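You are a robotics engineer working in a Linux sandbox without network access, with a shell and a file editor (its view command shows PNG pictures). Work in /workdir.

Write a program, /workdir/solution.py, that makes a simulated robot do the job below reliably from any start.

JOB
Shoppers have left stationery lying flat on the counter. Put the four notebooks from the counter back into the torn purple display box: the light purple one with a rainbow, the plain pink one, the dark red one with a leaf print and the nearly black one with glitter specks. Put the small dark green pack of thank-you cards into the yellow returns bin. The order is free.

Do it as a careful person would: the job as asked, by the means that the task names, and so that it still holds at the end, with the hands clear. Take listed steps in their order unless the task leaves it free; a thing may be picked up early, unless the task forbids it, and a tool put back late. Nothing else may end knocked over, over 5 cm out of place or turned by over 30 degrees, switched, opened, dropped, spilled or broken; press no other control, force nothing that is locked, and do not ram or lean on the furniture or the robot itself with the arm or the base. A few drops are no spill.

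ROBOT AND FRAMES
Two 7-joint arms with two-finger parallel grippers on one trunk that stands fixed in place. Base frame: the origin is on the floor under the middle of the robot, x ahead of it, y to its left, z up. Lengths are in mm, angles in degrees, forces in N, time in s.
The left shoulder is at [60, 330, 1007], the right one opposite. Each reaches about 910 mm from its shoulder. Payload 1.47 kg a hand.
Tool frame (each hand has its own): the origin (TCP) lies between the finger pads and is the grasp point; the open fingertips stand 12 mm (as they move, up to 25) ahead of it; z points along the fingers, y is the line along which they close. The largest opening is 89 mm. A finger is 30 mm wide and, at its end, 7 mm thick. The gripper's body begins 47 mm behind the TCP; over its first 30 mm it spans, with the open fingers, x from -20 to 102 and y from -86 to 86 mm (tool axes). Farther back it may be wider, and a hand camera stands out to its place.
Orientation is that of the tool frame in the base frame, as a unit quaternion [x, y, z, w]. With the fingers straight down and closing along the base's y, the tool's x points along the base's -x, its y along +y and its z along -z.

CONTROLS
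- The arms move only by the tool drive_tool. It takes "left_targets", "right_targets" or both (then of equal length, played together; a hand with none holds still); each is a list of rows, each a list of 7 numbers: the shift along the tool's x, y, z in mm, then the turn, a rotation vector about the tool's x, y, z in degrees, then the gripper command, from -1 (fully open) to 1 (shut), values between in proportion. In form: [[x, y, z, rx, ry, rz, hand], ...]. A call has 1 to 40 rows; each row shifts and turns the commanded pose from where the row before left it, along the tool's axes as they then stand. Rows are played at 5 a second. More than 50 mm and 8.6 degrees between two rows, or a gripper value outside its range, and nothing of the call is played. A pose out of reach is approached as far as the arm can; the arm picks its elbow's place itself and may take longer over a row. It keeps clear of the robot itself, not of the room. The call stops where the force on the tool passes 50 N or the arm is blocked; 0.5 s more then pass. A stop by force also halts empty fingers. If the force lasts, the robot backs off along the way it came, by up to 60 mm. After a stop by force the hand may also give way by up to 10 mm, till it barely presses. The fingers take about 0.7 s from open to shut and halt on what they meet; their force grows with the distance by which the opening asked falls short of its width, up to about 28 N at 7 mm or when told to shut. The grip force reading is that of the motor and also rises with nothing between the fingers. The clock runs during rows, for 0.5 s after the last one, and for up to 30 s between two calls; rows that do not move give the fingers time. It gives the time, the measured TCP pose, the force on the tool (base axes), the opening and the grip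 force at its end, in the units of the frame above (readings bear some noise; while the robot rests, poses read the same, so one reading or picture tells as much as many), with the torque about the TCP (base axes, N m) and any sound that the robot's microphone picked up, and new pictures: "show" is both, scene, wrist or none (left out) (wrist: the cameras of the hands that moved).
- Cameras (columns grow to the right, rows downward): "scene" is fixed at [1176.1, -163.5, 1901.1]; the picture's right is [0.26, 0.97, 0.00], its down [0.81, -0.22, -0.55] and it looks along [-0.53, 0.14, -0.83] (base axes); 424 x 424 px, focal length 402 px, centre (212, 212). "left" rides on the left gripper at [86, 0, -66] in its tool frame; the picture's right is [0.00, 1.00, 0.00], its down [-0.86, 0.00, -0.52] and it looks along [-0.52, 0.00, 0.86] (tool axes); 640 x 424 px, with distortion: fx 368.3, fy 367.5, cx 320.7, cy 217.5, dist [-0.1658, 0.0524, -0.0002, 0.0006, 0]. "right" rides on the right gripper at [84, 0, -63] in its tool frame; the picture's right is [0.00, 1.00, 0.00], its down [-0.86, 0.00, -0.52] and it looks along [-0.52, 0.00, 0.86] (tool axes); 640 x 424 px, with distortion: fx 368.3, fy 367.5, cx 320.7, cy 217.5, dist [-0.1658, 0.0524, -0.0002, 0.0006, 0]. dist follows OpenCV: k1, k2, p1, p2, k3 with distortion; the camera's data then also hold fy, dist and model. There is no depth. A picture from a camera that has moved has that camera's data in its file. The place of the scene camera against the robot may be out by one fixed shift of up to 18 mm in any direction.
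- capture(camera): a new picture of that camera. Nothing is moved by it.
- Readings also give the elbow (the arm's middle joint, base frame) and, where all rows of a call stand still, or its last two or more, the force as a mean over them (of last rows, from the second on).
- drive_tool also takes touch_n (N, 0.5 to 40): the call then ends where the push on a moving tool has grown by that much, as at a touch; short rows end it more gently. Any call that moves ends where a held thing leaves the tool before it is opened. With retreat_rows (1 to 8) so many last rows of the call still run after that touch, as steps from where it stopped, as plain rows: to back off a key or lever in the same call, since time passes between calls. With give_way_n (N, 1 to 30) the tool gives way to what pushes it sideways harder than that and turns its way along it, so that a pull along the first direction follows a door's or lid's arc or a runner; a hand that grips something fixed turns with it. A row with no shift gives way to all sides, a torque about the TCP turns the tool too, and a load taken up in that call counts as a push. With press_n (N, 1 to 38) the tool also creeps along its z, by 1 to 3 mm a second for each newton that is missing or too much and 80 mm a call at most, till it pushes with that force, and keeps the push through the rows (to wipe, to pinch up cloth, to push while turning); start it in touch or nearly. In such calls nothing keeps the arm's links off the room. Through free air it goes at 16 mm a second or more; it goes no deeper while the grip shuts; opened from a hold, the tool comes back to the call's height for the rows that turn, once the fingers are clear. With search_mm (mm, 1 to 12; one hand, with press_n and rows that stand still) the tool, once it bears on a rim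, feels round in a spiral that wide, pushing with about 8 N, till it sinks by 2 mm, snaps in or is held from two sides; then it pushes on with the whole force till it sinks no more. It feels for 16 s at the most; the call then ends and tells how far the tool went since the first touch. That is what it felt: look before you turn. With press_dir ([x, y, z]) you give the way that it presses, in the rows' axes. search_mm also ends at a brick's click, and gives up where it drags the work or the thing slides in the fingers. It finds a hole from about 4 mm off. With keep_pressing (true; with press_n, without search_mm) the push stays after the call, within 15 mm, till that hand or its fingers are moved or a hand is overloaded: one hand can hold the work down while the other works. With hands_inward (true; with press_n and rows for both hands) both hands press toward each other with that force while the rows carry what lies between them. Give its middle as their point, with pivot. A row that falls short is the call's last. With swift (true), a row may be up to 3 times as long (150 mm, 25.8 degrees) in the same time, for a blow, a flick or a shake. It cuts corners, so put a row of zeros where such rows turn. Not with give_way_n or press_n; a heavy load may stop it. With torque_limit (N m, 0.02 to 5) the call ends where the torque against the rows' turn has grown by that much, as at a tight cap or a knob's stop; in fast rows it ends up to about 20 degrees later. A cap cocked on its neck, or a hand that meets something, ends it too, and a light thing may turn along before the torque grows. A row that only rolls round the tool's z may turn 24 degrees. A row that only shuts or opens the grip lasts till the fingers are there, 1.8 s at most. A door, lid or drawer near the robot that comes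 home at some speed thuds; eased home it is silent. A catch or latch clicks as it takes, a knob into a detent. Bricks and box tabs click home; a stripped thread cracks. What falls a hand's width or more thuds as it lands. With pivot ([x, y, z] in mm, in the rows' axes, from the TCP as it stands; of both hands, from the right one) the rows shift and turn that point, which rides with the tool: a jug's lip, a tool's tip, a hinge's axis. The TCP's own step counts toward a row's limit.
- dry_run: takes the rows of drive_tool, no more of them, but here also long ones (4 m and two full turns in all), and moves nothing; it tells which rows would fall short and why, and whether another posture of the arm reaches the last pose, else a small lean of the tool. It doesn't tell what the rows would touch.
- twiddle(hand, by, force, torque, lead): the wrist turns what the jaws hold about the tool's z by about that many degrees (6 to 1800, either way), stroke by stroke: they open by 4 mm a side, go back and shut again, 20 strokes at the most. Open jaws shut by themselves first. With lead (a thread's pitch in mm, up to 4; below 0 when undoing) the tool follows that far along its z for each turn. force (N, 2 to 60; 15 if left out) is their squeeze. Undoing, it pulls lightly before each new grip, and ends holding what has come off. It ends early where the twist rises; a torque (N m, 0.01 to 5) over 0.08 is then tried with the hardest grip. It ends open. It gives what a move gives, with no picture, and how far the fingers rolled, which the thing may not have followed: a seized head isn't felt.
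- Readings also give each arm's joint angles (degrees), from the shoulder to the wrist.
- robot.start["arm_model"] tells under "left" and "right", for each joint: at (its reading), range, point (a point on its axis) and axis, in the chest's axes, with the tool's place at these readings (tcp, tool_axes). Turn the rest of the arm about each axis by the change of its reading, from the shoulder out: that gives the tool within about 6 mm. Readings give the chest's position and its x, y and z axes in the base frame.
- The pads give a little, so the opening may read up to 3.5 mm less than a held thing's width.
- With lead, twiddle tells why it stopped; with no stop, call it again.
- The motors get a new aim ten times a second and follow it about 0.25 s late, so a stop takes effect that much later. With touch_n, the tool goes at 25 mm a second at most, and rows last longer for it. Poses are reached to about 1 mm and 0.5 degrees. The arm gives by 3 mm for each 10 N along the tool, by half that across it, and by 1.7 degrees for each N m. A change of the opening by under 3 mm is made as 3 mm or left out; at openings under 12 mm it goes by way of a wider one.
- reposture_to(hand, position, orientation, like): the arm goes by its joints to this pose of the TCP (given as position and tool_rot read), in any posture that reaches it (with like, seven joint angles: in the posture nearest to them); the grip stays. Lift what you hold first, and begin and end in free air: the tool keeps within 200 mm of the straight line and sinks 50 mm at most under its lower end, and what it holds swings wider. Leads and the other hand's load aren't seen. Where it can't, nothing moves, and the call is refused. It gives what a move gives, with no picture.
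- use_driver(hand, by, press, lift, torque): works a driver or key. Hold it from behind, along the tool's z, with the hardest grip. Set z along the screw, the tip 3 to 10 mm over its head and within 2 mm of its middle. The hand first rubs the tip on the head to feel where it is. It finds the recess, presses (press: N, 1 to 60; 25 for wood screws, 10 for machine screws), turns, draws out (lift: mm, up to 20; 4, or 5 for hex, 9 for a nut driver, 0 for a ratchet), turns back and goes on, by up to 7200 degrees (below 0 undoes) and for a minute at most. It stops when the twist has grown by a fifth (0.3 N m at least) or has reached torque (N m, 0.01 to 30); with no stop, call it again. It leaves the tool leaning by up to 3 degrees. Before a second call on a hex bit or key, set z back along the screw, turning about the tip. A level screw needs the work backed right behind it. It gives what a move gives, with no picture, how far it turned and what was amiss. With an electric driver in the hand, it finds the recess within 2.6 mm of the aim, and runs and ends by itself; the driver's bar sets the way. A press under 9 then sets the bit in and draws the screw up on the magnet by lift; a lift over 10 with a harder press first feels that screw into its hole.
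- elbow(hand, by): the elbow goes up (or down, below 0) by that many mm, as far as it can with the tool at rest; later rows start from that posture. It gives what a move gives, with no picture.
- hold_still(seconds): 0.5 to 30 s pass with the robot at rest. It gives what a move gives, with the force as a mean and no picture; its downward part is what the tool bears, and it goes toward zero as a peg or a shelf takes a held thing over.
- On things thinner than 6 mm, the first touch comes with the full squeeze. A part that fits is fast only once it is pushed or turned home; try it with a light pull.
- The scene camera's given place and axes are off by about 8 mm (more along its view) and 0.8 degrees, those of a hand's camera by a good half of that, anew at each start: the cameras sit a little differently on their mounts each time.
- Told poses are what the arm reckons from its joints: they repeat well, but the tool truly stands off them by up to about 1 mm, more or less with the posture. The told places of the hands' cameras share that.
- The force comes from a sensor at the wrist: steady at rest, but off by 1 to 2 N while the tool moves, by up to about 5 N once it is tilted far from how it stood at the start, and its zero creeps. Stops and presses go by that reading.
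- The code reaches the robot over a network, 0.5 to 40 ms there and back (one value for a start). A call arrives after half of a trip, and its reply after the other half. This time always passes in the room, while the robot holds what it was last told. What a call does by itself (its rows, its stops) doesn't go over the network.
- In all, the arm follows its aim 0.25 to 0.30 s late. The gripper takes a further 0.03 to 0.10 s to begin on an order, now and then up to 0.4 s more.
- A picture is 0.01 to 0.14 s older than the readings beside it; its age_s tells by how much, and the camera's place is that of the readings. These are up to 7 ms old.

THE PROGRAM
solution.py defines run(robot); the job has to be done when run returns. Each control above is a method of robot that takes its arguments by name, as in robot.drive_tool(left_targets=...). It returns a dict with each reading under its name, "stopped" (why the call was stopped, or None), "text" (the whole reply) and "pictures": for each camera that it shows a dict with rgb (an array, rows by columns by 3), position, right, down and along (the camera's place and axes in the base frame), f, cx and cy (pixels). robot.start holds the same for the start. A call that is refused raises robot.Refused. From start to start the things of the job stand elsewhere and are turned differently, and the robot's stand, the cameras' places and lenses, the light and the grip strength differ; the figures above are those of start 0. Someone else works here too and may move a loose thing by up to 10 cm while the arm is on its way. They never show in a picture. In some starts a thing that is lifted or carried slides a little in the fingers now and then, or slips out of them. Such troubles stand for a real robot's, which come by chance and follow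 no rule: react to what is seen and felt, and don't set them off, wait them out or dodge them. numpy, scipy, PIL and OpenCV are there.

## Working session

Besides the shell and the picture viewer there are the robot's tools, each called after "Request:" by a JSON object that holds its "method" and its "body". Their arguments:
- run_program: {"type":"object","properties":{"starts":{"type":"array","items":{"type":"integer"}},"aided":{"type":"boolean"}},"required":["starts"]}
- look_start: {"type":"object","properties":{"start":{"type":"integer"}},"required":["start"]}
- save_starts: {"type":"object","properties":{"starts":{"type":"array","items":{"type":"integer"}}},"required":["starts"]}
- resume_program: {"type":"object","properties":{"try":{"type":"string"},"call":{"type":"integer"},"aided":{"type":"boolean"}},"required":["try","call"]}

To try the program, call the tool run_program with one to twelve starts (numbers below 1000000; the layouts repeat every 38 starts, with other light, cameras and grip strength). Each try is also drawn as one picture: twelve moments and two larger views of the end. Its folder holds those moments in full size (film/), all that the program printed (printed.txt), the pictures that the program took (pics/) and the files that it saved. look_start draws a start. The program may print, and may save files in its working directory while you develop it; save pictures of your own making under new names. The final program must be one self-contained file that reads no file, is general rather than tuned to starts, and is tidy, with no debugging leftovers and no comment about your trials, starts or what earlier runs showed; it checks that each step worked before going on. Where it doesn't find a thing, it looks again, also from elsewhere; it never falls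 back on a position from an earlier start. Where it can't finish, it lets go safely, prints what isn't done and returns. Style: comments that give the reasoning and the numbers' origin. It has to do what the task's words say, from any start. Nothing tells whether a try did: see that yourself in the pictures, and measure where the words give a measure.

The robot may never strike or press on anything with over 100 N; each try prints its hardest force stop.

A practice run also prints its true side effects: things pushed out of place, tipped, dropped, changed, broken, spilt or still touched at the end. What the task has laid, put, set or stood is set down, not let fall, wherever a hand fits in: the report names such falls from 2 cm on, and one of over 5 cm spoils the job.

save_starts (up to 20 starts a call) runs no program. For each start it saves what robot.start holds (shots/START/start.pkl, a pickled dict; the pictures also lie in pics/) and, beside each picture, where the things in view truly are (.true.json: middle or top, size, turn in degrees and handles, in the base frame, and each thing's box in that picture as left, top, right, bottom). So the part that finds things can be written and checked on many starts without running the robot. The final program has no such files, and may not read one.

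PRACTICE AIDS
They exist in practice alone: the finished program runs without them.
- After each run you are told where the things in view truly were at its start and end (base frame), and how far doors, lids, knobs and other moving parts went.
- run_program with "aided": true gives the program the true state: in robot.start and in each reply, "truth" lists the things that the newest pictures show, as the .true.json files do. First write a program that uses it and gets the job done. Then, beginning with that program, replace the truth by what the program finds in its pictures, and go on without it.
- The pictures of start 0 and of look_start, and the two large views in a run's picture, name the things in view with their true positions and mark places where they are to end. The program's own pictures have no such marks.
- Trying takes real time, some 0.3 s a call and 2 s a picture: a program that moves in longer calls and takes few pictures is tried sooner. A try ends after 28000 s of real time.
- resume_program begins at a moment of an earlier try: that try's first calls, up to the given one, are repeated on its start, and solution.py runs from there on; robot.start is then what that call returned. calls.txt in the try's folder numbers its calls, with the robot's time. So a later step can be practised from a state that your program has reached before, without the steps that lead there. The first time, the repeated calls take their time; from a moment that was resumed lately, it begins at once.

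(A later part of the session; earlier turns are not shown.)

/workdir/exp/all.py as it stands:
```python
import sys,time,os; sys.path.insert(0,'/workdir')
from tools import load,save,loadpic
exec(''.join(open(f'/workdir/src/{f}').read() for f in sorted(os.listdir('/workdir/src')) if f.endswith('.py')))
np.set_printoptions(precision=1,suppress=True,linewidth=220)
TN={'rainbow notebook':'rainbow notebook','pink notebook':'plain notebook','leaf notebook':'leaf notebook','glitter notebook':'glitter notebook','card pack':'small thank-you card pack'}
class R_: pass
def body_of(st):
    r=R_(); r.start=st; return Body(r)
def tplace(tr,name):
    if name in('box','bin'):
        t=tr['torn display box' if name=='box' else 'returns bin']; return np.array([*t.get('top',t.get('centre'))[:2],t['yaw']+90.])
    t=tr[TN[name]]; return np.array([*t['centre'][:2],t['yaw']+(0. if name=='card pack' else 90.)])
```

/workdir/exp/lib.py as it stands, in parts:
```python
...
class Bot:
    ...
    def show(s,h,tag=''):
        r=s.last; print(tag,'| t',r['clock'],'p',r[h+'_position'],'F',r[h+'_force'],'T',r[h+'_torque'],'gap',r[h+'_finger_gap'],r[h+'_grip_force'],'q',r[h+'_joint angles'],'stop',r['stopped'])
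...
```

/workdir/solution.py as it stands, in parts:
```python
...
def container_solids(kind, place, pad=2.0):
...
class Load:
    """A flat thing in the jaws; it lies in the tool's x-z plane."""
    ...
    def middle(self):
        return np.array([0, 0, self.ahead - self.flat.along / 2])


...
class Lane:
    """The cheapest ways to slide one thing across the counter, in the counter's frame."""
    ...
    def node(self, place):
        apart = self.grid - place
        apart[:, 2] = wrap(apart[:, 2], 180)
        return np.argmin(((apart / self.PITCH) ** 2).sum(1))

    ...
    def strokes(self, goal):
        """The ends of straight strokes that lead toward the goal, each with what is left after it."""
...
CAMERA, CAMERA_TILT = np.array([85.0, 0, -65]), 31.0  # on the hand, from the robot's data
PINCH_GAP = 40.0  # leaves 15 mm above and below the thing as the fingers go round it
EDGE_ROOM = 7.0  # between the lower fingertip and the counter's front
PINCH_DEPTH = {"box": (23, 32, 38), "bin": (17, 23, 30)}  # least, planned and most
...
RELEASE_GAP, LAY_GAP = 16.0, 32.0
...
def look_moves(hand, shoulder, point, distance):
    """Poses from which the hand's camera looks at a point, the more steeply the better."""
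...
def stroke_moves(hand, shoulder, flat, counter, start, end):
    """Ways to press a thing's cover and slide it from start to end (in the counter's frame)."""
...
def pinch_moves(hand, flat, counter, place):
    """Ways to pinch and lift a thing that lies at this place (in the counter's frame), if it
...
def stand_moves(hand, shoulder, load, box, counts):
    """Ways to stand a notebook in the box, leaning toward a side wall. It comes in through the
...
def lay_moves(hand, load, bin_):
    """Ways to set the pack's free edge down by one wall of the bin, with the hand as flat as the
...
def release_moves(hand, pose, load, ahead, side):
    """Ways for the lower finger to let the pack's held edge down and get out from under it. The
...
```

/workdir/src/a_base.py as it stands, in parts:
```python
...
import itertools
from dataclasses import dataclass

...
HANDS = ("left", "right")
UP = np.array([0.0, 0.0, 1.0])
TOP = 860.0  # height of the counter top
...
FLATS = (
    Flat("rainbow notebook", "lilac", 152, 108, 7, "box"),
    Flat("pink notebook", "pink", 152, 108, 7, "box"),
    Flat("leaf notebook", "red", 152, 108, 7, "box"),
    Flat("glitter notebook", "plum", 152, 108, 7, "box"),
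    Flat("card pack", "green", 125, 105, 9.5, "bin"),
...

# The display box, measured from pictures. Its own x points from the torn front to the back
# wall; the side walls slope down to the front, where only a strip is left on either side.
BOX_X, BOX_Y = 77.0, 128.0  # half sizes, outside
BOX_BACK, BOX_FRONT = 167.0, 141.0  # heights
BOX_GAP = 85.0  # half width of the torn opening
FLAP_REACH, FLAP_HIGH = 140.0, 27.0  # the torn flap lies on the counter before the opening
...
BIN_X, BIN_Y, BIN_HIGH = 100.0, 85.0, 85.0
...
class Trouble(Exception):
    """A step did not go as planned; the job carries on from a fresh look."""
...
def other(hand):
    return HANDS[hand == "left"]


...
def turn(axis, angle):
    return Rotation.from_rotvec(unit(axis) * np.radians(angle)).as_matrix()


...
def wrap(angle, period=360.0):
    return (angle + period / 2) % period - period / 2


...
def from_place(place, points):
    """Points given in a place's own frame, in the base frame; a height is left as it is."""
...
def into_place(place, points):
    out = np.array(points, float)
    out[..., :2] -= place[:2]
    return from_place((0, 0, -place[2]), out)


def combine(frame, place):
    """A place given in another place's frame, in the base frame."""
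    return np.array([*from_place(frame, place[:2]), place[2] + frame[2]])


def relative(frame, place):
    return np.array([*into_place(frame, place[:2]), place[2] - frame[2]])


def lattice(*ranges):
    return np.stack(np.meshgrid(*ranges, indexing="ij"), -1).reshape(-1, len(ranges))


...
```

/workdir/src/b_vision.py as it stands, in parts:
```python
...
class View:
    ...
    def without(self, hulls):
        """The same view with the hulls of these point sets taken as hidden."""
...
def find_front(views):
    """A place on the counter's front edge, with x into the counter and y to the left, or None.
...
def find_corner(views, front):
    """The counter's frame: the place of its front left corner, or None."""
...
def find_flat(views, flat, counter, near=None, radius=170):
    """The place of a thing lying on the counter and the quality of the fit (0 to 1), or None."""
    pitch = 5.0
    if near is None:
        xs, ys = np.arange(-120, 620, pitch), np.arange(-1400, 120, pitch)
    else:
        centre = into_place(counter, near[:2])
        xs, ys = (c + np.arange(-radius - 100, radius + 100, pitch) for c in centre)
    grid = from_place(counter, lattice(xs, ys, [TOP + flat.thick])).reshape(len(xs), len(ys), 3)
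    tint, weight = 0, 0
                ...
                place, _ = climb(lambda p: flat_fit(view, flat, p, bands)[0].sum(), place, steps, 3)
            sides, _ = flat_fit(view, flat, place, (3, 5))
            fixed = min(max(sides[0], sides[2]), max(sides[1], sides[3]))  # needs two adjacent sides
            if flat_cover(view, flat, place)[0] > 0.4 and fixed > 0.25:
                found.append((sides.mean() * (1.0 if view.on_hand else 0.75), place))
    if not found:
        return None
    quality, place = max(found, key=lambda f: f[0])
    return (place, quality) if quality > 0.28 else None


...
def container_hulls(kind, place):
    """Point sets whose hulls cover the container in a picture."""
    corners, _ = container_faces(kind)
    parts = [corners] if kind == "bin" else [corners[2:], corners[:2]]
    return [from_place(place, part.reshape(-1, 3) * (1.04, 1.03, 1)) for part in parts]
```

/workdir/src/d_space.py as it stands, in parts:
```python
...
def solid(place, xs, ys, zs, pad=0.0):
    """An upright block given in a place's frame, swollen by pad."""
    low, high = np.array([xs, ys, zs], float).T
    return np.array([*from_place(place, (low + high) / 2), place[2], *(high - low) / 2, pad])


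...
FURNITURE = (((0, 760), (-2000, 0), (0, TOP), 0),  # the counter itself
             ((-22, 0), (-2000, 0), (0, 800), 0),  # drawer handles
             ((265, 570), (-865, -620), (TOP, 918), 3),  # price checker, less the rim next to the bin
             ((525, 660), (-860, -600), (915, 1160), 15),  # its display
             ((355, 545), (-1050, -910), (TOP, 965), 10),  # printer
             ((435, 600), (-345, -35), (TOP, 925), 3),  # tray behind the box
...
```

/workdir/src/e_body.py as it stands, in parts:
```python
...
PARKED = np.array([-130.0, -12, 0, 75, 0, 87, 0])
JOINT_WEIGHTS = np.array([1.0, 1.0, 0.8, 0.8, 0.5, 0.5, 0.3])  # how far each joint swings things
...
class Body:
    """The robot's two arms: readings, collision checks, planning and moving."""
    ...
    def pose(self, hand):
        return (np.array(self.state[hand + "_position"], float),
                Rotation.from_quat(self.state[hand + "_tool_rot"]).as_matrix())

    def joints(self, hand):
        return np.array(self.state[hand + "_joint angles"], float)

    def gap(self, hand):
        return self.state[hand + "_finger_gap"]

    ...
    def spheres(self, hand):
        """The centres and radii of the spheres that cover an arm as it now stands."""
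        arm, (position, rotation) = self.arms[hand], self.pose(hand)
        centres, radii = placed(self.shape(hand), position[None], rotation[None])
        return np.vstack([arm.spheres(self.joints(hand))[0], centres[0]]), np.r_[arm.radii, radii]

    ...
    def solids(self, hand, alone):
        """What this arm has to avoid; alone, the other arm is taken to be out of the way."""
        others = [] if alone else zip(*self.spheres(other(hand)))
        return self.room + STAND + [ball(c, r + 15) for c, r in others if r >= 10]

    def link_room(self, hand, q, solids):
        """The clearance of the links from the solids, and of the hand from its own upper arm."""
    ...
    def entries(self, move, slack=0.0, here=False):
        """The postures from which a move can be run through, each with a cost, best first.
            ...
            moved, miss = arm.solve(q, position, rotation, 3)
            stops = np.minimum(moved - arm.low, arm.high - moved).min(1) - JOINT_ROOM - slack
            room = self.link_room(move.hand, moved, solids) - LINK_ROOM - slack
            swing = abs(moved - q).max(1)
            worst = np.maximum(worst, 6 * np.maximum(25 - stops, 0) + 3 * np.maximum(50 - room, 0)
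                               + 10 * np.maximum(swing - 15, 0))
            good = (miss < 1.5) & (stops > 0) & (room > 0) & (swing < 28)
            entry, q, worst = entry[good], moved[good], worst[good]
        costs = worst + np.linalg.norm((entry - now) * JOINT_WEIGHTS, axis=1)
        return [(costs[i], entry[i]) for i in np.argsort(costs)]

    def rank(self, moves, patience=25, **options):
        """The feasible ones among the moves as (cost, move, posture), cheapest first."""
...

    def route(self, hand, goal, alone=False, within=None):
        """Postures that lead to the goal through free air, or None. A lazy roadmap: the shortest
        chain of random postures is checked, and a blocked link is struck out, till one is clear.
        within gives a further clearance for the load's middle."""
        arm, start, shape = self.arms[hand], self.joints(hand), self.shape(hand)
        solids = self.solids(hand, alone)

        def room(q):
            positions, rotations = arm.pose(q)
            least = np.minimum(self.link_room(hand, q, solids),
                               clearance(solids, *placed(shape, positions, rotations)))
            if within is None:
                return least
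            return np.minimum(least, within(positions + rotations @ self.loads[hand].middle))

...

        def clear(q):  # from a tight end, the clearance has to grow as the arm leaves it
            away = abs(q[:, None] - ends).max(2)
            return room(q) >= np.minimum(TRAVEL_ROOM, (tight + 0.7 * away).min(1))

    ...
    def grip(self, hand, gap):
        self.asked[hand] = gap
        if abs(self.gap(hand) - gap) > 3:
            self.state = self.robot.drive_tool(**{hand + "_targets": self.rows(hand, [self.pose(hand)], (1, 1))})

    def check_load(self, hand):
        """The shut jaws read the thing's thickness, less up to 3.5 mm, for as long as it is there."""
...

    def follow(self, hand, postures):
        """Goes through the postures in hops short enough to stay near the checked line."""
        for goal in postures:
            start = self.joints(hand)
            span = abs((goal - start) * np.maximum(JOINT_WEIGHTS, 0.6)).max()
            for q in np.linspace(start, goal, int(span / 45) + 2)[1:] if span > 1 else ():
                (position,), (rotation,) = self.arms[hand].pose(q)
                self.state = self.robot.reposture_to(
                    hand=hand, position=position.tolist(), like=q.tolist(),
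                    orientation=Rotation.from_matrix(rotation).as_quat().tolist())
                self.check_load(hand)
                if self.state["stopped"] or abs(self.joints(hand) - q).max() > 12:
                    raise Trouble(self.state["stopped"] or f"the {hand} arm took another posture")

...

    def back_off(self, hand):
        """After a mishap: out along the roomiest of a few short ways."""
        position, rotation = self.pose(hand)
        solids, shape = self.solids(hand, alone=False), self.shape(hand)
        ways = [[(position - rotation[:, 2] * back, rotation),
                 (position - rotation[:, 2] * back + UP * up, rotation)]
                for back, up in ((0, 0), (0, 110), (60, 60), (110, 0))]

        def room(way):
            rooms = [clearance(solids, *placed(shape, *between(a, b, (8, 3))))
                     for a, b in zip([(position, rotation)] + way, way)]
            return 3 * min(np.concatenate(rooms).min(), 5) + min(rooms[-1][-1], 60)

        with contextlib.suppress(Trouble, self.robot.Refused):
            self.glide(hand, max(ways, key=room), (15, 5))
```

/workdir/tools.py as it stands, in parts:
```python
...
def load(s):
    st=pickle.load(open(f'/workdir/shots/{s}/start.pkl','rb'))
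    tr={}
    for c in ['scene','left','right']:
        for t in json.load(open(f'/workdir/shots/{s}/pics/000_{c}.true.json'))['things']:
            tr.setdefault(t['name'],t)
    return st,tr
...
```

```bash
cd /workdir && grep -E "^(goal|r |l |REF)" runs/008_start9/printed.txt | head -36; grep -B1 -A9 '!!!!' runs/008_start9/printed.txt | grep -v "^right_\|^chest" | head -30
```

```text
l [  61.  -25.  -36.   83.  -17.  110. -107.] miss [-2.  1.  1. -0.  1. -0. -1.] hop 40 1.6s  
l [ 23. -23. -28.  82. -14. 106. -86.] miss [-1.  0.  0. -0.  1. -0. -0.] hop 37 1.4s  
l [-15. -20. -21.  80. -10. 101. -64.] miss [ 1.  0. -1. -0.  0.  0.  0.] hop 36 1.6s  
l [-54. -17. -14.  78.  -7.  96. -43.] miss [ 1.  0. -1. -0. -0.  0.  0.] hop 38 2.2s  
l [-92. -15.  -7.  77.  -3.  92. -21.] miss [ 4. -0. -3. -0. -1.  0.  1.] hop 36 1.6s  
l [-130.  -12.    0.   75.    0.   87.    0.] miss [ 5. -0. -4.  0. -1.  0.  1.] hop 37 1.5s  
goal [ 30.   3.  -1.  94.  28.  68. -64.] 1
r [ 30.   3.  -1.  94.  28.  68. -64.] miss [-1.  0.  1. -0.  0.  0.  0.] hop 74 2.2s  
goal [-34. -36.  34. 118.  -3.  96. 136.] 1
r [  8. -10.  11. 102.  18.  77.   2.] miss [ 4. -0. -3.  0. -1. -0.  0.] hop 67 2.1s  
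r [-13. -23.  22. 110.   7.  87.  69.] miss [ 2.  0. -1. -0. -0.  0.  0.] hop 67 2.0s  
r [-34. -36.  34. 118.  -3.  96. 136.] miss [-1. -0.  1.  0.  0.  0. -1.] hop 66 2.0s  
goal [ -29.  -75.  -29.  154.    4.   65. -142.] 1
r [-33. -46.  19. 127.  -1.  88.  66.] miss [ 1.  0. -0. -0. -0.  0.  0.] hop 69 2.1s  
r [-32. -56.   3. 136.   1.  81.  -3.] miss [-0. -0.  0. -0. -0.  0. -0.] hop 70 2.1s  
r [-31. -66. -13. 145.   3.  73. -73.] miss [ 2. -0. -1. -0. -1.  0.  1.] hop 68 2.1s  
r [ -29.  -75.  -29.  154.    4.   65. -142.] miss [-3.  2.  1. -0.  3.  0. -3.] hop 74 2.1s  
goal [-130.  -12.    0.   75.    0.   87.    0.] 1
r [-65. -53. -18. 128.   5.  73. -97.] miss [ 3. -1. -2.  0. -3. -0.  2.] hop 51 1.8s  
r [-97. -33.  -9. 101.   3.  80. -48.] miss [ 4. -0. -2. -0. -2. -0.  2.] hop 48 1.6s  
r [-130.  -12.    0.   75.    0.   87.    0.] miss [ 5. -0. -4.  0. -1. -0.  1.] hop 47 1.8s  
goal [ -35.  -56.   10.  128.   57.  103. -100.] 1
r [-95. -27.   1.  93.  18.  92. -33.] miss [ 0. -0. -0.  0. -0. -0.  0.] hop 33 2.2s  
r [-65. -41.   5. 111.  38.  98. -66.] miss [ 0. -0. -0.  0. -0. -0. -0.] hop 34 2.2s  
r [ -35.  -56.   10.  128.   57.  103. -100.] miss [ 0.  0. -0.  0. -0. -0.  0.] hop 33 2.2s  
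goal [-76. -48.  46.  91.   5. 111.  66.] 1
r [-48. -53.  22. 116.  39. 105. -44.] miss [ 0.  0. -0.  0. -0. -0.  0.] hop 55 1.8s  
r [-62. -50.  34. 103.  22. 108.  11.] miss [ 3.  2. -0. -0. -2. -1.  2.] hop 57 2.6s  
r [-76. -48.  46.  91.   5. 111.  66.] miss [ 1.  1.  0.  0. -1. -0.  1.] hop 54 1.8s  
goal [-87. -74.  39. 123.  47.  72.  16.] 1
r [-87. -74.  39. 123.  47.  72.  16.] miss [ 46.  28. -10.   3. -51. -17.  38.] hop 56 1.9s !!!! 
goal [-130.  -12.    0.   75.    0.   87.    0.] 1
r [-86. -29.  14. 101.  -2.  71.  27.] miss [ 0. -0. -0.  0. -0. -0.  0.] hop 44 1.7s  
r [-130.  -12.    0.   75.    0.   87.    0.] miss [ 5. -0. -4.  0. -1. -0.  1.] hop 40 1.7s  
goal [ -73.  -34.   61.  118.   77.   70. -104.] 1
r [-99. -23.  29.  97.  38.  79. -52.] miss [ 6.  1. -3.  0. -2. -1.  2.] hop 51 1.7s  
goal [-87. -74.  39. 123.  47.  72.  16.] 1
r [-87. -74.  39. 123.  47.  72.  16.] miss [ 46.  28. -10.   3. -51. -17.  38.] hop 56 1.9s !!!! 
.6, -0.8]
goal [-130.  -12.    0.   75.    0.   87.    0.] 1
```

```bash
cd /workdir && cat > exp/dbg.py <<'EOF'
exec(open('/workdir/exp/all.py').read())
np.set_printoptions(precision=0,suppress=True,linewidth=200)
st,_=load(9); B=body_of(st); a=B.arms['right']
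q=np.linspace([-75,-47,46,91,4,110,67],[-87,-74,39,123,47,72,16],6)
print(a.pose(q)[0]); print(a.spheres(q)[:,[9,12]].mean(1)); print(a.spheres(q)[:,[10,13]].mean(1))
print(a.spheres([-41.5, -46.3, 28.6, 126.3, -4.1, 55.1, 54.1])[:,[9,12]].mean(1))
print(a.spheres([-29,-75,-29,154,4,65,-142])[:,[9,12]].mean(1),a.spheres([-78,-48,14,107,48,130,-98])[:,[9,12]].mean(1))
st,tr=load(1); B=body_of(st); B.state=dict(st); B.state['left_joint angles']=[48.5,14.6,2.7,56.8,21.3,122.3,-119.5];B.state['right_joint angles']=[72.3,-31.4,-32.3,79.3,1.4,144.9,-132.6]
C=np.array([165,-20,0.]);B.room=[solid(C,*f) for f in FURNITURE]+[solid(C,(0,760),(-2000,0),(TOP,TOP+190))]
print(B.link_room('right',np.array([B.joints('right'),PARKED]),B.solids('right',False)))
print(B.route('right',PARKED),B.route('left',PARKED))
EOF
python3 exp/dbg.py
```

```text
[[ 359. -345. 1263.]
 [ 386. -346. 1241.]
 [ 410. -353. 1226.]
 [ 432. -364. 1217.]
 [ 447. -381. 1217.]
 [ 454. -403. 1225.]]
[[  47. -137. 1234.]
 [  50. -118. 1215.]
 [  55. -100. 1196.]
 [  61.  -83. 1174.]
 [  69.  -70. 1151.]
 [  79.  -58. 1127.]]
[[ 315. -180. 1457.]
 [ 317. -187. 1433.]
 [ 317. -197. 1409.]
 [ 313. -208. 1385.]
 [ 306. -221. 1362.]
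 [ 296. -234. 1340.]]
[[ -58. -192. 1243.]]
[[-190. -221. 1127.]] [[  34. -148. 1241.]]
[-9.  1.]
None [array([ -0., -11.,  15.,  60.,   2., 133., -73.]), array([-62., -17.,  -2.,  72.,   5., 105., -32.]), array([-130.,  -12.,    0.,   75.,    0.,   87.,    0.])]
```

```bash
cd /workdir && python3 - <<'EOF'
p='/workdir/src/e_body.py'; s=open(p).read()
i=s.index("    def follow(self"); j=s.index("    def back_off")
s=s[:i]+'''    def hop(self, hand, q):
        """Goes to a posture; tells whether the robot took it rather than another with that pose."""
        (position,), (rotation,) = self.arms[hand].pose(q)
        self.state = self.robot.reposture_to(
            hand=hand, position=position.tolist(), like=q.tolist(),
            orientation=Rotation.from_matrix(rotation).as_quat().tolist())
        self.check_load(hand)
        if self.state["stopped"]:
            raise Trouble(self.state["stopped"])
        return self.is_at(hand, q)

    def is_at(self, hand, q):
        arm, now = self.arms[hand], self.joints(hand)
        return (np.linalg.norm(arm.spheres(now) - arm.spheres(q), axis=-1).max() < 40
                and abs(now - q).max() < 25)

    def travel(self, hand, goal, within=None):
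        """Takes an arm through free air to a posture, in hops short enough to keep to the route."""
        for growth in (0.7, 0.7, 0.1, 0.1, 0.1):
            route = self.route(hand, goal, growth, within if growth > 0.5 else None)
            if route is None:
                continue
            hops = []
            for a, b in zip([self.joints(hand)] + route, route):
                span = abs((b - a) * np.maximum(JOINT_WEIGHTS, 0.6)).max()
                hops += list(np.linspace(a, b, int(span / 60) + 2)[1:]) if span > 1 else []
            with contextlib.suppress(self.robot.Refused):
                if all(self.hop(hand, q) for q in hops[:-1]):
                    if hops:
                        self.hop(hand, hops[-1])
                    return True
        return False

    def park(self, hand):
        """Folds an arm away, over its own column and turned to the back, clear of the other."""
        away = np.linalg.norm(self.pose(hand)[0] - self.arms[hand].pose(PARKED)[0][0])
        return away < 30 or self.travel(hand, PARKED)

    def can_run(self, move):
        """Whether a move runs from the present posture, by this model and by the robot's own."""
        if not self.entries(move, -6, here=True):
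            return False
        rows = self.rows(move.hand, move.steps, (400, 90))[:40]
        return not self.robot.dry_run(**{move.hand + "_targets": rows}).get(move.hand + " hand would fall short")

    def begin(self, moves, within=None):
        """Takes an arm to the start of the best of the moves that proves feasible; returns it."""
        for _, move, q in self.rank(moves)[:6]:
            if not self.park(other(move.hand)):  # the two are in each other's way
                self.park(move.hand)
            if self.park(other(move.hand)) and self.travel(move.hand, q, within) and self.can_run(move):
                return move
        raise Trouble("no arm has a way to do this step")

'''+s[j:]
s=s.replace("def route(self, hand, goal, alone=False, within=None):","def route(self, hand, goal, growth, within):")
s=s.replace("solids = self.solids(hand, alone)\n","solids = self.solids(hand, alone=False)\n")
s=s.replace("(tight + 0.7 * away)","(tight + growth * away)")
s=s.replace('''        within gives a further clearance for the load's middle."""''','''        growth: mm of clearance to be gained per degree away from a tight end. within: a further
        clearance to be kept, as a function of the load's middle."""''')
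s=s.replace("def clear(q):  # from a tight end, the clearance has to grow as the arm leaves it","def clear(q):")
s=s.replace("""        costs = worst + np.linalg.norm((entry - now) * JOINT_WEIGHTS, axis=1)
""","""        awkward = 3 * np.maximum(-35 - entry[:, 1], 0)  # the robot avoids leaning far back
        costs = worst + awkward + np.linalg.norm((entry - now) * JOINT_WEIGHTS, axis=1)
""")
open(p,'w').write(s)
EOF
cat > src/h_job.py <<'EOF'
# --------------------------------------------------------------------------------------- job

TOUCH_N, PRESS_N = 3.0, 7.0  # a fingertip grips a cover about twice as well as the counter does
LANE_SPOTS = (-150, -400, -650, -900, -1150)  # along the counter, one camera view apart


class Job:
    """What is known of the counter, and the steps that tidy it."""

    def __init__(self, robot):
        self.robot, self.body = robot, Body(robot)
        self.shoulders = {hand: arm.shoulder for hand, arm in self.body.arms.items()}
        self.counter = None
        self.homes = {}  # the places of the box and the bin
        self.places = {}  # of the things on the counter, where last seen
        self.edge_seen = None  # the thing last seen in one picture with the counter's edge
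        self.counts = {1: 0, -1: 0}  # notebooks at the box's left and right wall
        self.done = set()
        self.stations = {}

    # ---- looking

    def furnish(self, without=None, corner_known=True):
        """Tells the body what is in the room. What isn't found yet is allowed for generously."""
        room = [solid(self.counter, *piece) for piece in FURNITURE]
        for kind, place in self.homes.items():
            room += container_solids(kind, place)
        for flat, place in self.places.items():  # these matter where they overhang
            if flat != without:
                room.append(solid(place, *np.outer((flat.length, flat.width), (-0.5, 0.5)), (TOP - 4, TOP)))
        if len(self.homes) < 2:
            room.append(solid(self.counter, (150, 760), (-2000, 0), (TOP, TOP + BOX_BACK + 15)))
        if not corner_known:
            room += [solid(self.counter, (0, 310), (-2000, 2000), (0, TOP)),
                     solid(self.counter, (310, 800), (-2000, 2000), (0, 1700))]
        self.body.room = room

    def snap(self, camera):
        return self.body.view(self.robot.capture(camera=camera)["pictures"][camera], self.counter)

    def look(self, point, distance, hands=HANDS, aside=None):
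        """A view of a point from a hand's camera; with aside, from well away from that view."""
        point = np.array([*point[:2], TOP])
        moves = [move for hand in hands for move in look_moves(hand, self.shoulders[hand], point, distance)
                 if aside is None or np.linalg.norm(move.steps[0][0] + move.steps[0][1] @ CAMERA - aside.eye) > 130]
        return self.snap(self.body.begin(moves).hand)

    def hulls(self, but=None):
        return [hull for kind, place in self.homes.items() if kind != but
                for hull in container_hulls(kind, place)]

    def find_counter(self):
        """The hands start over the counter; tipped where they are, their cameras see its edge."""
        body, views = self.body, []
        views += [body.view(picture, None) for picture in body.state["pictures"].values()]
        for tip in (24, 14, -50):
            for hand in HANDS:
                position, rotation = body.pose(hand)
                with contextlib.suppress(Trouble):
                    body.glide(hand, [(position - (2 * max(tip, 0), 0, 0), turn((0, 1, 0), tip) @ rotation)])
                views.append(self.snap(hand))
            front = find_front([view for view in views if view.on_hand]) 
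            if front is not None:
                break
        else:
            raise Trouble("the counter is not to be seen")
        # The left end is trusted only when seen from nearly above.
        spot = max(into_place(front, view.eye)[1] for view in views if view.on_hand)
        for _ in range(4):
            corner = find_corner([view for view in views if view.on_hand], front)
            spot = spot + 200 if corner is None else into_place(front, corner)[1] - 130
            self.counter = combine(front, (0, spot + 130, 0))
            self.furnish(corner_known=corner is not None)
            views.append(self.look(from_place(front, (130, spot)), 420))
            corner = find_corner(views[-1:], front)
            if corner is not None:
                self.counter = corner
                return views
        raise Trouble("the counter's end is not to be seen")

    def find_home(self, kind, views=()):
        """Finds the box or the bin, and measures it in a close view."""
        near = self.homes.get(kind)
        if near is None:
            near = find_container(views, kind, self.counter)
        view = None
        for spot in (None, None, *LANE_SPOTS):
            if near is not None:
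                view = self.look(near, 400, aside=view)
                near = find_container([view.without(self.hulls(kind))], kind, self.counter, near)
                if near is not None:
                    self.homes[kind] = near
                    self.furnish()
                    return view
            wide = self.snap("scene") if spot is None else self.look(from_place(self.counter, (300, spot)), 480)
            near = find_container([wide], kind, self.counter)
        raise Trouble(f"the {kind} is not to be seen")

    def spot(self, flat, view, near):
        """Finds a thing in a view, and the counter's edge beside it: measured in one picture, the
        overhang is free of the camera's own error."""
        view = view.without(self.hulls())
        found = find_flat([view], flat, self.counter, near)
        if found is None:
            return False
        self.places[flat], self.edge_seen = found, None
        shift = front_edge(view, self.counter, found) if view.on_hand else None
        if shift is not None:
            self.counter, self.edge_seen = combine(self.counter, (shift, 0, 0)), flat
        self.furnish(flat)
        return True

    def glance(self, views):
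        """Keeps up with the things that show in views taken for another purpose."""
        views = [view.without(self.hulls()) for view in views]
        for flat in set(FLATS) - self.done:
            found = find_flat(views, flat, self.counter)
            if found is not None:
                self.places[flat] = found

    def find(self, flat):
        """Gets a close view of a thing: where it was, from two sides, then all along the counter."""
        view = None
        for spot in (None, None, *LANE_SPOTS, None):
            near = self.places.get(flat)
            for _ in range(2 if near is not None else 0):
                view = self.look(near, 300, aside=view)
                if self.spot(flat, view, near):
                    return
            self.places.pop(flat, None)
            with contextlib.suppress(Trouble):
                self.glance([self.snap("scene") if spot is None
                             else self.look(from_place(self.counter, (170, spot)), 460)])
        raise Trouble(f"the {flat.name} is not to be seen on the counter")

    # ---- planning

    def deliveries(self, hand, load):
        home = self.homes[load.flat.home]
        if load.flat.home == "bin":
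            return lay_moves(hand, load, home)
        return stand_moves(hand, self.shoulders[hand], load, home, self.counts)

    def carriers(self, flat):
        """The hands that can put a thing where it belongs, each with the cost of that."""
        key = flat.home
        if key not in self.stations:
            load = Load(flat, PINCH_DEPTH[flat.home][1])
            found = {hand: self.body.rank(self.deliveries(hand, load), 4, slack=3) for hand in HANDS}
            if not any(found.values()):
                found = {hand: self.body.rank(self.deliveries(hand, load), 4) for hand in HANDS}
            self.stations[key] = {hand: ways[0][0] for hand, ways in found.items() if ways}
        return self.stations[key]

    def station_cost(self, hand, flat, place):
        """The cost of pinching at this place on the edge, with room to spare for a stroke's error."""
        key = hand, flat.home, *np.round(place)
        if key not in self.stations:
            found = self.body.rank(pinch_moves(hand, flat, self.counter, place), slack=7)
            self.stations[key] = found[0][0] if found else np.inf
        return self.stations[key]

    def way_to_edge(self, flat):
        """The cheapest way to slide a thing to where it can be pinched: (cost, lane, goal)."""
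        fixed = [(np.array([417.0, -735, 0]), (155, 150)), (np.array([450.0, -980, 0]), (100, 75)),
                 (np.array([517.0, -190, 0]), (85, 157))]  # price checker, printer, tray
        box, bin_ = (relative(self.counter, self.homes[kind]) for kind in ("box", "bin"))
        fixed += [(box, (BOX_X, BOX_Y)), (bin_, (BIN_X, BIN_Y)),
                  (combine(box, (-FLAP_REACH / 2, 0, 0)), (FLAP_REACH / 2, BOX_GAP))]
        loose = [(relative(self.counter, place), (f.length / 2, f.width / 2))
                 for f, place in self.places.items() if f != flat]
        lane = Lane(flat, relative(self.counter, self.places[flat]), fixed, loose,
                    into_place(self.counter, list(self.shoulders.values()))[:, :2])
        options = []
        for y, slant in lattice(np.arange(-1200.0, -70, 30), (0, 15, -15, 30, -30)):
            inside = flat.along / 2 - PINCH_DEPTH[flat.home][1]
            x = inside * np.cos(np.radians(slant)) - 15 * abs(np.sin(np.radians(slant))) - EDGE_ROOM
            if x > 17:  # or it would be about to tip over the edge
                goal = np.array([x, y, slant - flat.pinch_yaw])
                options += [(lane.costs[lane.node(goal)] + 4 * abs(slant) + cost, hand, goal)
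                            for hand, cost in self.carriers(flat).items()]
        best = np.inf, lane, None
        for cost, hand, goal in sorted(options, key=lambda option: option[0]):
            if cost + 150 > best[0]:
                break
            cost += self.station_cost(hand, flat, goal)
            if cost < best[0]:
                best = cost, lane, goal
        return best

    # ---- handling

    def slide(self, flat):
        """One stroke of the way to the edge."""
        body = self.body
        _, lane, goal = self.way_to_edge(flat)
        if goal is None:
            raise Trouble(f"there is no place to pinch the {flat.name}")
        start, ends = lane.start, []
        for end, left in lane.strokes(goal)[::-1]:
            step = abs(end - start)
            # The last bit, out over the edge, is a short stroke of its own, measured anew.
            blind = end[0] < min(48, start[0] - 3) and (np.hypot(*step[:2]) > 170 or step[2] > 35)
            if step[2] < 65 and not blind and (not ends or left > ends[-1][1] + 25 + 15 * len(ends)):
                ends.append((end, left))
        move = body.begin(
            dataclasses.replace(move, cost=move.cost + 1.5 * left + 100 * (left > 0), detail=(move.detail, end))
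            for end, left in ends for hand in HANDS
            for move in stroke_moves(hand, self.shoulders[hand], flat, self.counter, start, end))
        hand, (gap, end), planned = move.hand, move.detail, self.places[flat]
        body.grip(hand, gap)

        # It may have been moved while the arm was on its way.
        if not self.spot(flat, self.snap(hand), planned):
            return self.find(flat)
        start = relative(self.counter, self.places[flat])
        start[2] = lane.start[2] + wrap(start[2] - lane.start[2], 180)
        if np.hypot(*(start - lane.start)[:2]) > 25 or abs(start[2] - lane.start[2]) > 8:
            return None
        if end[0] < min(40, start[0] - 3) and self.edge_seen != flat:
            end = np.array([min(40, start[0]), *end[1:]])
        moves = stroke_moves(hand, self.shoulders[hand], flat, self.counter, start, end)
        move = min(moves, key=lambda m: np.linalg.norm(m.steps[1][0] - move.steps[1][0])
                   + 100 * np.linalg.norm(m.steps[1][1] - move.steps[1][1]), default=None)
        if move is None or not body.entries(move, -6, here=True):
            return None

        _, above, first, *way, lifted, back = move.steps
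        body.glide(hand, [above])
        touched = body.glide(hand, [(first[0] - UP * 10, first[1])], (4, 5), touch_n=TOUCH_N)
        offset = body.pose(hand)[0][2] - first[0][2]
        if touched and -5 < offset < 8:  # lower, the fingers have missed it and are on the counter
            body.glide(hand, [(p + UP * offset, r) for p, r, _ in way], (12, 3.5), press_n=PRESS_N,
                       press_dir=(first[1].T @ -UP).tolist())
            self.places[flat] = combine(self.counter, end)
            body.glide(hand, [lifted], (12, 5))
            body.glide(hand, [back])
        else:
            body.glide(hand, [above, move.steps[0]])
        if not self.spot(flat, self.snap(hand), self.places[flat]):
            self.find(flat)
        return None

    def pinches(self, flat):
        place = relative(self.counter, self.places[flat])
        return [dataclasses.replace(move, cost=cost) for hand, cost in self.carriers(flat).items()
                for move in pinch_moves(hand, flat, self.counter, place)]

    def pinch(self, flat):
        """Takes an overhanging thing by its faces and lifts it; returns the move that did it."""
        body = self.body
        move = body.begin(self.pinches(flat))
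        hand, (load, grasp) = move.hand, move.detail
        _, before, (_, rotation, _), _, *lift = move.steps
        ahead = rotation[:, 2]
        body.grip(hand, PINCH_GAP)
        # From here the view is too flat to measure in, but it shows whether the thing has moved.
        seen = find_flat([self.snap(hand).without(self.hulls())], flat, self.counter, self.places[flat])
        if seen is not None and np.hypot(*(seen - self.places[flat])[:2]) > 22:
            self.places[flat] = seen
            raise Trouble(f"the {flat.name} has been moved")
        body.glide(hand, [before])
        if body.glide(hand, [(grasp, rotation)], (8, 5), touch_n=TOUCH_N + 1):
            short = (grasp - body.pose(hand)[0]) @ ahead + 5
            if load.depth - short < PINCH_DEPTH[flat.home][0] - 6:
                raise Trouble(f"the fingers met something short of the {flat.name}")
            load, grasp = Load(flat, load.depth - short), grasp - ahead * short
            body.glide(hand, [(grasp, rotation)])
        body.grip(hand, 0)
        body.loads[hand] = load
        self.edge_seen = None
        body.check_load(hand)
        body.glide(hand, [(grasp + UP * 20, rotation)], (8, 5))
        body.glide(hand, lift, (20, 5))
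        return move

    def over_counter(self, points):
        """A clearance that keeps a load over the counter and low, in case it slips."""
        x, y, z = into_place(self.counter, points).T
        return np.minimum.reduce([x + 5, -y, TOP + 330 - z])

    def set_down(self, hand, pose):
        """Lowers the load from just above this pose till it bears."""
        if not self.body.glide(hand, [(pose[0] - UP * 14, pose[1])], (3, 5), touch_n=2.0):
            if not self.body.glide(hand, [(pose[0] - UP * 34, pose[1])], (3, 5), touch_n=2.0):
                raise Trouble("the load found nothing to stand on")

    def let_go(self, hand, gap):
        flat = self.body.loads[hand].flat
        self.body.loads[hand] = None
        self.places.pop(flat, None)
        self.body.grip(hand, gap)
        self.done.add(flat)

    def stand(self, hand):
        body = self.body
        move = body.begin(self.deliveries(hand, body.loads[hand]), self.over_counter)
        *way, foot, lifted, away = move.steps
        body.glide(hand, way, (20, 5))
        self.set_down(hand, foot)
        self.let_go(hand, RELEASE_GAP)
        self.counts[move.detail] += 1
        body.glide(hand, [lifted], (6, 5))
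        body.glide(hand, [away])

    def lay(self, hand):
        body, load = self.body, self.body.loads[hand]
        move = body.begin(self.deliveries(hand, load), self.over_counter)
        *way, foot = move.steps
        body.glide(hand, way, (20, 5))
        self.set_down(hand, foot)
        ways = body.rank(release_moves(hand, body.pose(hand), load, *move.detail), 3, here=True, slack=-6)
        out = next((way for _, way, _ in ways if body.can_run(way)), None)
        self.let_go(hand, out.detail if out else RELEASE_GAP)
        if out is None:
            position, rotation = body.pose(hand)
            body.glide(hand, [(position - rotation[:, 2] * 28, rotation), way[0]], (6, 3))
        else:
            body.glide(hand, out.steps[1:], (6, 3))

    def put_away(self, flat):
        self.furnish(flat)
        self.stations = {}
        for _ in range(14):
            if self.body.rank(self.pinches(flat)):
                if self.edge_seen == flat:
                    break
                self.find(flat)
                if self.body.rank(self.pinches(flat)):
                    break
            self.slide(flat)
        else:
            raise Trouble(f"the {flat.name} would not come to the edge")
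        hand = self.pinch(flat).hand
        (self.stand if flat.home == "box" else self.lay)(hand)
        self.glance([self.find_home(flat.home)])

    def survey(self):
        views = self.find_counter()
        self.furnish()
        views += [self.find_home(kind, views) for kind in ("box", "bin")]
        self.glance(views)
        for flat in FLATS:
            if flat not in self.places:
                with contextlib.suppress(Trouble):
                    self.find(flat)

    def work(self):
        failures = dict.fromkeys(FLATS, 0)
        while todo := [flat for flat in FLATS if flat not in self.done and failures[flat] < 5]:
            self.furnish()
            self.stations = {}
            flat = min(todo, key=lambda f: 1000 * failures[f] + (
                min(self.way_to_edge(f)[0], 9000) + 600 * (f.home == "bin") if f in self.places else 9999))
            try:
                if flat not in self.places or failures[flat]:
                    self.find(flat)
                self.put_away(flat)
            except (Trouble, self.robot.Refused) as trouble:
                print(f"{flat.name}: {trouble}")
                failures[flat] += 1
                self.recover()

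    def recover(self):
        for hand in HANDS:
            if self.body.loads[hand] is None:
                self.body.back_off(hand)


def run(robot):
    job = Job(robot)
    try:
        job.survey()
        job.work()
    except (Trouble, robot.Refused) as trouble:
        print(trouble)
    for hand in HANDS:
        job.body.park(hand)
    for flat in FLATS:
        if flat not in job.done:
            print(f"Not done: the {flat.name} is not in the {flat.home}.")
EOF
sed -i 's/^from dataclasses import dataclass$/from dataclasses import dataclass, replace/; ' src/a_base.py; sed -i 's/dataclasses.replace/replace/' src/h_job.py
python3 - <<'EOF'
p='/workdir/src/b_vision.py'; s=open(p).read()
s=s.replace("return (place, quality) if quality > 0.28 else None","return place if quality > 0.45 else None")
s=s.replace("The place of a thing lying on the counter and the quality of the fit (0 to 1), or None.","The place of a thing lying on the counter, or None.")
open(p,'w').write(s)
EOF
cat > exp/dev.py <<'EOF'


# ======== development hooks (not part of the final program) ========
import pickle, time
np.set_printoptions(precision=1, suppress=True, linewidth=220)
TN={'rainbow notebook':'rainbow notebook','pink notebook':'plain notebook','leaf notebook':'leaf notebook','glitter notebook':'glitter notebook','card pack':'small thank-you card pack','box':'torn display box','bin':'returns bin'}
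DEV={'truth':{}, 'log':[], 'job':None, 't0':time.time()}
def say(*a): print('[%.0f|%.0f]'%(DEV['job'].body.state['clock'] if DEV['job'] else 0,time.time()-DEV['t0']),*a,flush=True)
def tplace(name):
    t=DEV['truth'].get(TN[name])
    if t is None: return None
    return np.array([*t.get('top',t.get('centre'))[:2],t['yaw']+(0. if name=='card pack' else 90.)])
class Spy:
    def __init__(s,r): s.r=r; s.start=r.start; s.Refused=r.Refused; s.note(r.start); s.n=0
    def note(s,rep):
        for t in rep.get('truth',[]) or []: DEV['truth'][t['name']]=t
    def __getattr__(s,k):
        f=getattr(s.r,k)
        def g(**a):
            s.n+=1; t=DEV['job'].body.state['clock'] if DEV['job'] else 0
            try: rep=f(**a)
            except s.Refused as e: say('REFUSED',k,e); raise
            s.note(rep)
            if k=='reposture_to':
                d=np.array(rep[a['hand']+'_joint angles'])-a['like']
                if abs(d).max()>14: say('  hop deviates',a['hand'],np.array(a['like']),d,'%.1fs'%(rep['clock']-t))
            if k=='dry_run' and any('short' in x and rep[x] for x in rep): say('  dry_run:',rep['text'][:300].replace('\n',' '))
            if rep.get('stopped') and 'as much as was asked' not in rep['stopped']: say('  STOP',k,rep['stopped'])
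            for line in rep.get('text','').split('\n'):
                if 'sound' in line or 'hear' in line: say('  SOUND',line)
            return rep
        return g
_view=Body.view
def view(self,picture,counter):
    v=_view(self,picture,counter); v.index=len(DEV['log'])
    DEV['log'].append(dict(pic=picture,state={k:x for k,x in self.state.items() if k not in('pictures','text','truth')},loads={h:l and (l.flat.name,l.depth) for h,l in self.loads.items()},counter=counter,truth=dict(DEV['truth']),homes=dict(DEV['job'].homes),done=[f.name for f in DEV['job'].done]))
    return v
Body.view=view
def err(p,t,period): return 'NONE' if p is None else (f'{p}' if t is None else f'err {np.array([*(p-t)[:2],wrap(p[2]-t[2],period)])}')
_ff=find_flat
def find_flat(views,flat,counter,near=None,**k):
    p=_ff(views,flat,counter,near,**k); t=tplace(flat.name)
    if near is not None or p is not None: say('  see',flat.name,[v.index for v in views],err(p,t,180),'' if p is None else relative(counter,p))
    if USE_TRUTH and t is not None and (p is not None or near is not None): return t
    return p
_fc=find_container
def find_container(views,kind,counter,near=None):
    p=_fc(views,kind,counter,near); t=tplace(kind)
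    say('  see',kind,[v.index for v in views],err(p,t,360 if kind=='box' else 180))
    return t if USE_TRUTH and t is not None else p
_fe=front_edge
def front_edge(*a):
    r=_fe(*a); say('  edge',r); return r
def wrap_method(cls,name,show=lambda s,a,r:''):
    f=getattr(cls,name)
    def g(self,*a,**k):
        if name!='begin': say(name,*[getattr(x,'name',x) for x in a if isinstance(x,(str,Flat))],'call',self.robot.n)
        r=f(self,*a,**k); t=show(self,a,r)
        if t: say(' ',name,'->',t)
        return r
    setattr(cls,name,g)
for n in ('find','find_home','slide','pinch','stand','lay','put_away','recover'): wrap_method(Job,n)
wrap_method(Job,'find_counter',lambda s,a,r:f'{s.counter}')
wrap_method(Body,'begin',lambda s,a,r:f"{r.hand} cost {r.cost:.0f} q {s.joints(r.hand)} {r.detail if len(r.steps)>1 and not isinstance(r.detail,tuple) or isinstance(r.detail,tuple) and not isinstance(r.detail[0],Load) else ''}")
_glide=Body.glide
def glide(self,hand,poses,pace=(35,7),**o):
    r=_glide(self,hand,poses,pace,**o)
    if o: say('  glide',list(o)[0],'touched' if r else '','off',self.pose(hand)[0]-poses[-1][0],'F',self.state[hand+'_force'],'gap',self.gap(hand))
    return r
Body.glide=glide
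_init=Job.__init__
def init(self,robot): _init(self,robot); DEV['job']=self
Job.__init__=init
_run=run
def run(robot):
    try: _run(Spy(robot))
    finally:
        say('end')
        for e in DEV['log']: e['pic']=dict(e['pic'],rgb=cv2.imencode('.png',e['pic']['rgb'])[1])
        pickle.dump(({k:v for k,v in robot.start.items() if k!='pictures'},DEV['log']),open('views.pkl','wb'))
EOF
cat > build.sh <<'EOF'
#!/bin/bash
# build.sh final | dev | truth | survey
cd /workdir
cat src/*.py > solution.py
case $1 in
 dev) cat exp/dev.py >> solution.py; echo "USE_TRUTH=False" >> solution.py;;
 truth) cat exp/dev.py >> solution.py; echo "USE_TRUTH=True" >> solution.py;;
 survey) cat exp/dev.py >> solution.py; printf "USE_TRUTH=False\nJob.work=lambda s:None\n" >> solution.py;;
esac
python3 -c "import ast;ast.parse(open('solution.py').read())"
EOF
chmod +x build.sh; ./build.sh truth
```

```text
(no output)
```

Request:
{"method": "run_program", "body": {"starts": [9], "aided": true}}

```text
start 9: the program crashed; ended at 20 s after 16 calls; force stops 0; side effects: none; picture: runs/009_start9/film.png
truly, at the start (base frame, mm): rainbow notebook middle [372.0, 198.0, 863.0], turned 171.0 degrees; torn display box top [661.0, 260.0, 863.0], turned -90.0 degrees; plain notebook middle [370.0, 420.0, 863.0], turned -12.0 degrees; leaf notebook middle [553.0, -23.0, 863.0], turned 77.0 degrees; glitter notebook middle [374.0, -179.0, 863.0], turned 13.0 degrees; small thank-you card pack middle [557.0, -434.0, 865.0], turned 114.0 degrees; returns bin middle [758.0, 15.0, 902.0], turned 92.0 degrees; torn box flap middle [555.0, 252.0, 870.0], turned to -0.0 degrees (shut 88.0, open 0.0)
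truly, at the end (base frame, mm): rainbow notebook middle [372.0, 198.0, 863.0], turned 171.0 degrees; torn display box top [661.0, 260.0, 863.0], turned -90.0 degrees; plain notebook middle [370.0, 420.0, 863.0], turned -12.0 degrees; leaf notebook middle [553.0, -23.0, 863.0], turned 77.0 degrees; glitter notebook middle [374.0, -179.0, 863.0], turned 13.0 degrees; small thank-you card pack middle [557.0, -434.0, 865.0], turned 114.0 degrees; returns bin middle [758.0, 15.0, 902.0], turned 92.0 degrees; torn display box middle [660.0, 260.0, 944.0], turned -90.0 degrees; price checker switch middle [606.0, -163.0, 899.0], turned to 12.0 degrees (shut -12.0, open 12.0); void key middle [606.0, -240.0, 898.0], slid to -0.0 (shut 0.0, open 3.0); mint lip balm middle [830.0, 295.0, 880.0], turned -89.0 degrees; torn box flap middle [555.0, 252.0, 870.0], turned to -0.0 degrees (shut 88.0, open 0.0); lip balm tray middle [830.0, 290.0, 890.0], turned -90.0 degrees; lemon swirl lid middle [1050.0, 40.0, 883.0], turned -90.0 degrees; clear key middle [606.0, -300.0, 898.0], slid to -0.0 (shut 0.0, open 3.0); lemon lip balm tester middle [1050.0, 40.0, 866.0], turned -90.0 degrees
truly, parts that move: torn box flap turns from 88 (shut) to 0 (open) degrees: -0 at the start, -0 to -0 on the way, -0 at the end; clear key slides from 0 (shut) to 3 (open) mm: -0 at the start, -0 to -0 on the way, -0 at the end; top stock chest drawer slides from 0 (shut) to 615 (open) mm: 0 at the start, 0 to 0 on the way, 0 at the end; price checker switch turns from -12 (shut) to 12 (open) degrees: 12 at the start, 12 to 12 on the way, 12 at the end; void key slides from 0 (shut) to 3 (open) mm: -0 at the start, -0 to -0 on the way, -0 at the end
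.7 -279.2   80.6]
[20|22]   see pink notebook [0, 1, 2, 3, 4, 5, 6, 7] err [-5.   2.1 -0.6] [ 54.3 -57.3  76.9]
[20|22]   see card pack [0, 1, 2, 3, 4, 5, 6, 7] err [ 0.6 -3.4  0.6] [ 239.1 -918.5  114. ]
[20|22]   see leaf notebook [0, 1, 2, 3, 4, 5, 6, 7] err [-1.5  0.9  0.4] [ 236.8 -503.1  166.9]
[20|22]   see glitter notebook [0, 1, 2, 3, 4, 5, 6, 7] err [-5.8 -0.1 -0.3] [  52.  -658.5  102.2]
[20|27] put_away glitter notebook call 16
[20|28] slide glitter notebook call 16
[20|28] end
Traceback (most recent call last):
  File "solution.py", line 1663, in run
    try: _run(Spy(robot))
         ~~~~^^^^^^^^^^^^
  File "solution.py", line 1580, in run
    job.work()
    ~~~~~~~~^^
  File "solution.py", line 1564, in work
    self.put_away(flat)
    ~~~~~~~~~~~~~^^^^^^
  File "solution.py", line 1645, in g
    r=f(self,*a,**k); t=show(self,a,r)
  File "solution.py", line 1537, in put_away
    self.slide(flat)
    ~~~~~~~~~~^^^^^^
  File "solution.py", line 1645, in g
    r=f(self,*a,**k); t=show(self,a,r)
  File "solution.py", line 1412, in slide
    move = body.begin(
  File "solution.py", line 1645, in g
    r=f(self,*a,**k); t=show(self,a,r)
  File "solution.py", line 951, in begin
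    for _, move, q in self.rank(moves)[:6]:
                      ~~~~~~~~~^^^^^^^
  File "solution.py", line 805, in rank
    for move in sorted(moves, key=lambda m: m.cost):
                ~~~~~~^^^^^^^^^^^^^^^^^^^^^^^^^^^^^
  File "solution.py", line 1415, in <genexpr>
    for move in stroke_moves(hand, self.shoulders[hand], flat, self.counter, start, end))
                ~~~~~~~~~~~~^^^^^^^^^^^^^^^^^^^^^^^^^^^^^^^^^^^^^^^^^^^^^^^^^^^^^^^^^^^^
  File "solution.py", line 1083, in stroke_moves
    for spot, line, gap in holds(flat, abs(end[2] - start[2])):
                           ~~~~~^^^^^^^^^^^^^^^^^^^^^^^^^^^^^^
  File "solution.py", line 1076, in holds
    return ends + sides * (twist < 20) + middle * (twist < 3)
                  ~~~~~~^~~~~~~~~~~~~~
TypeError: can't multiply sequence by non-int of type 'numpy.bool'
```

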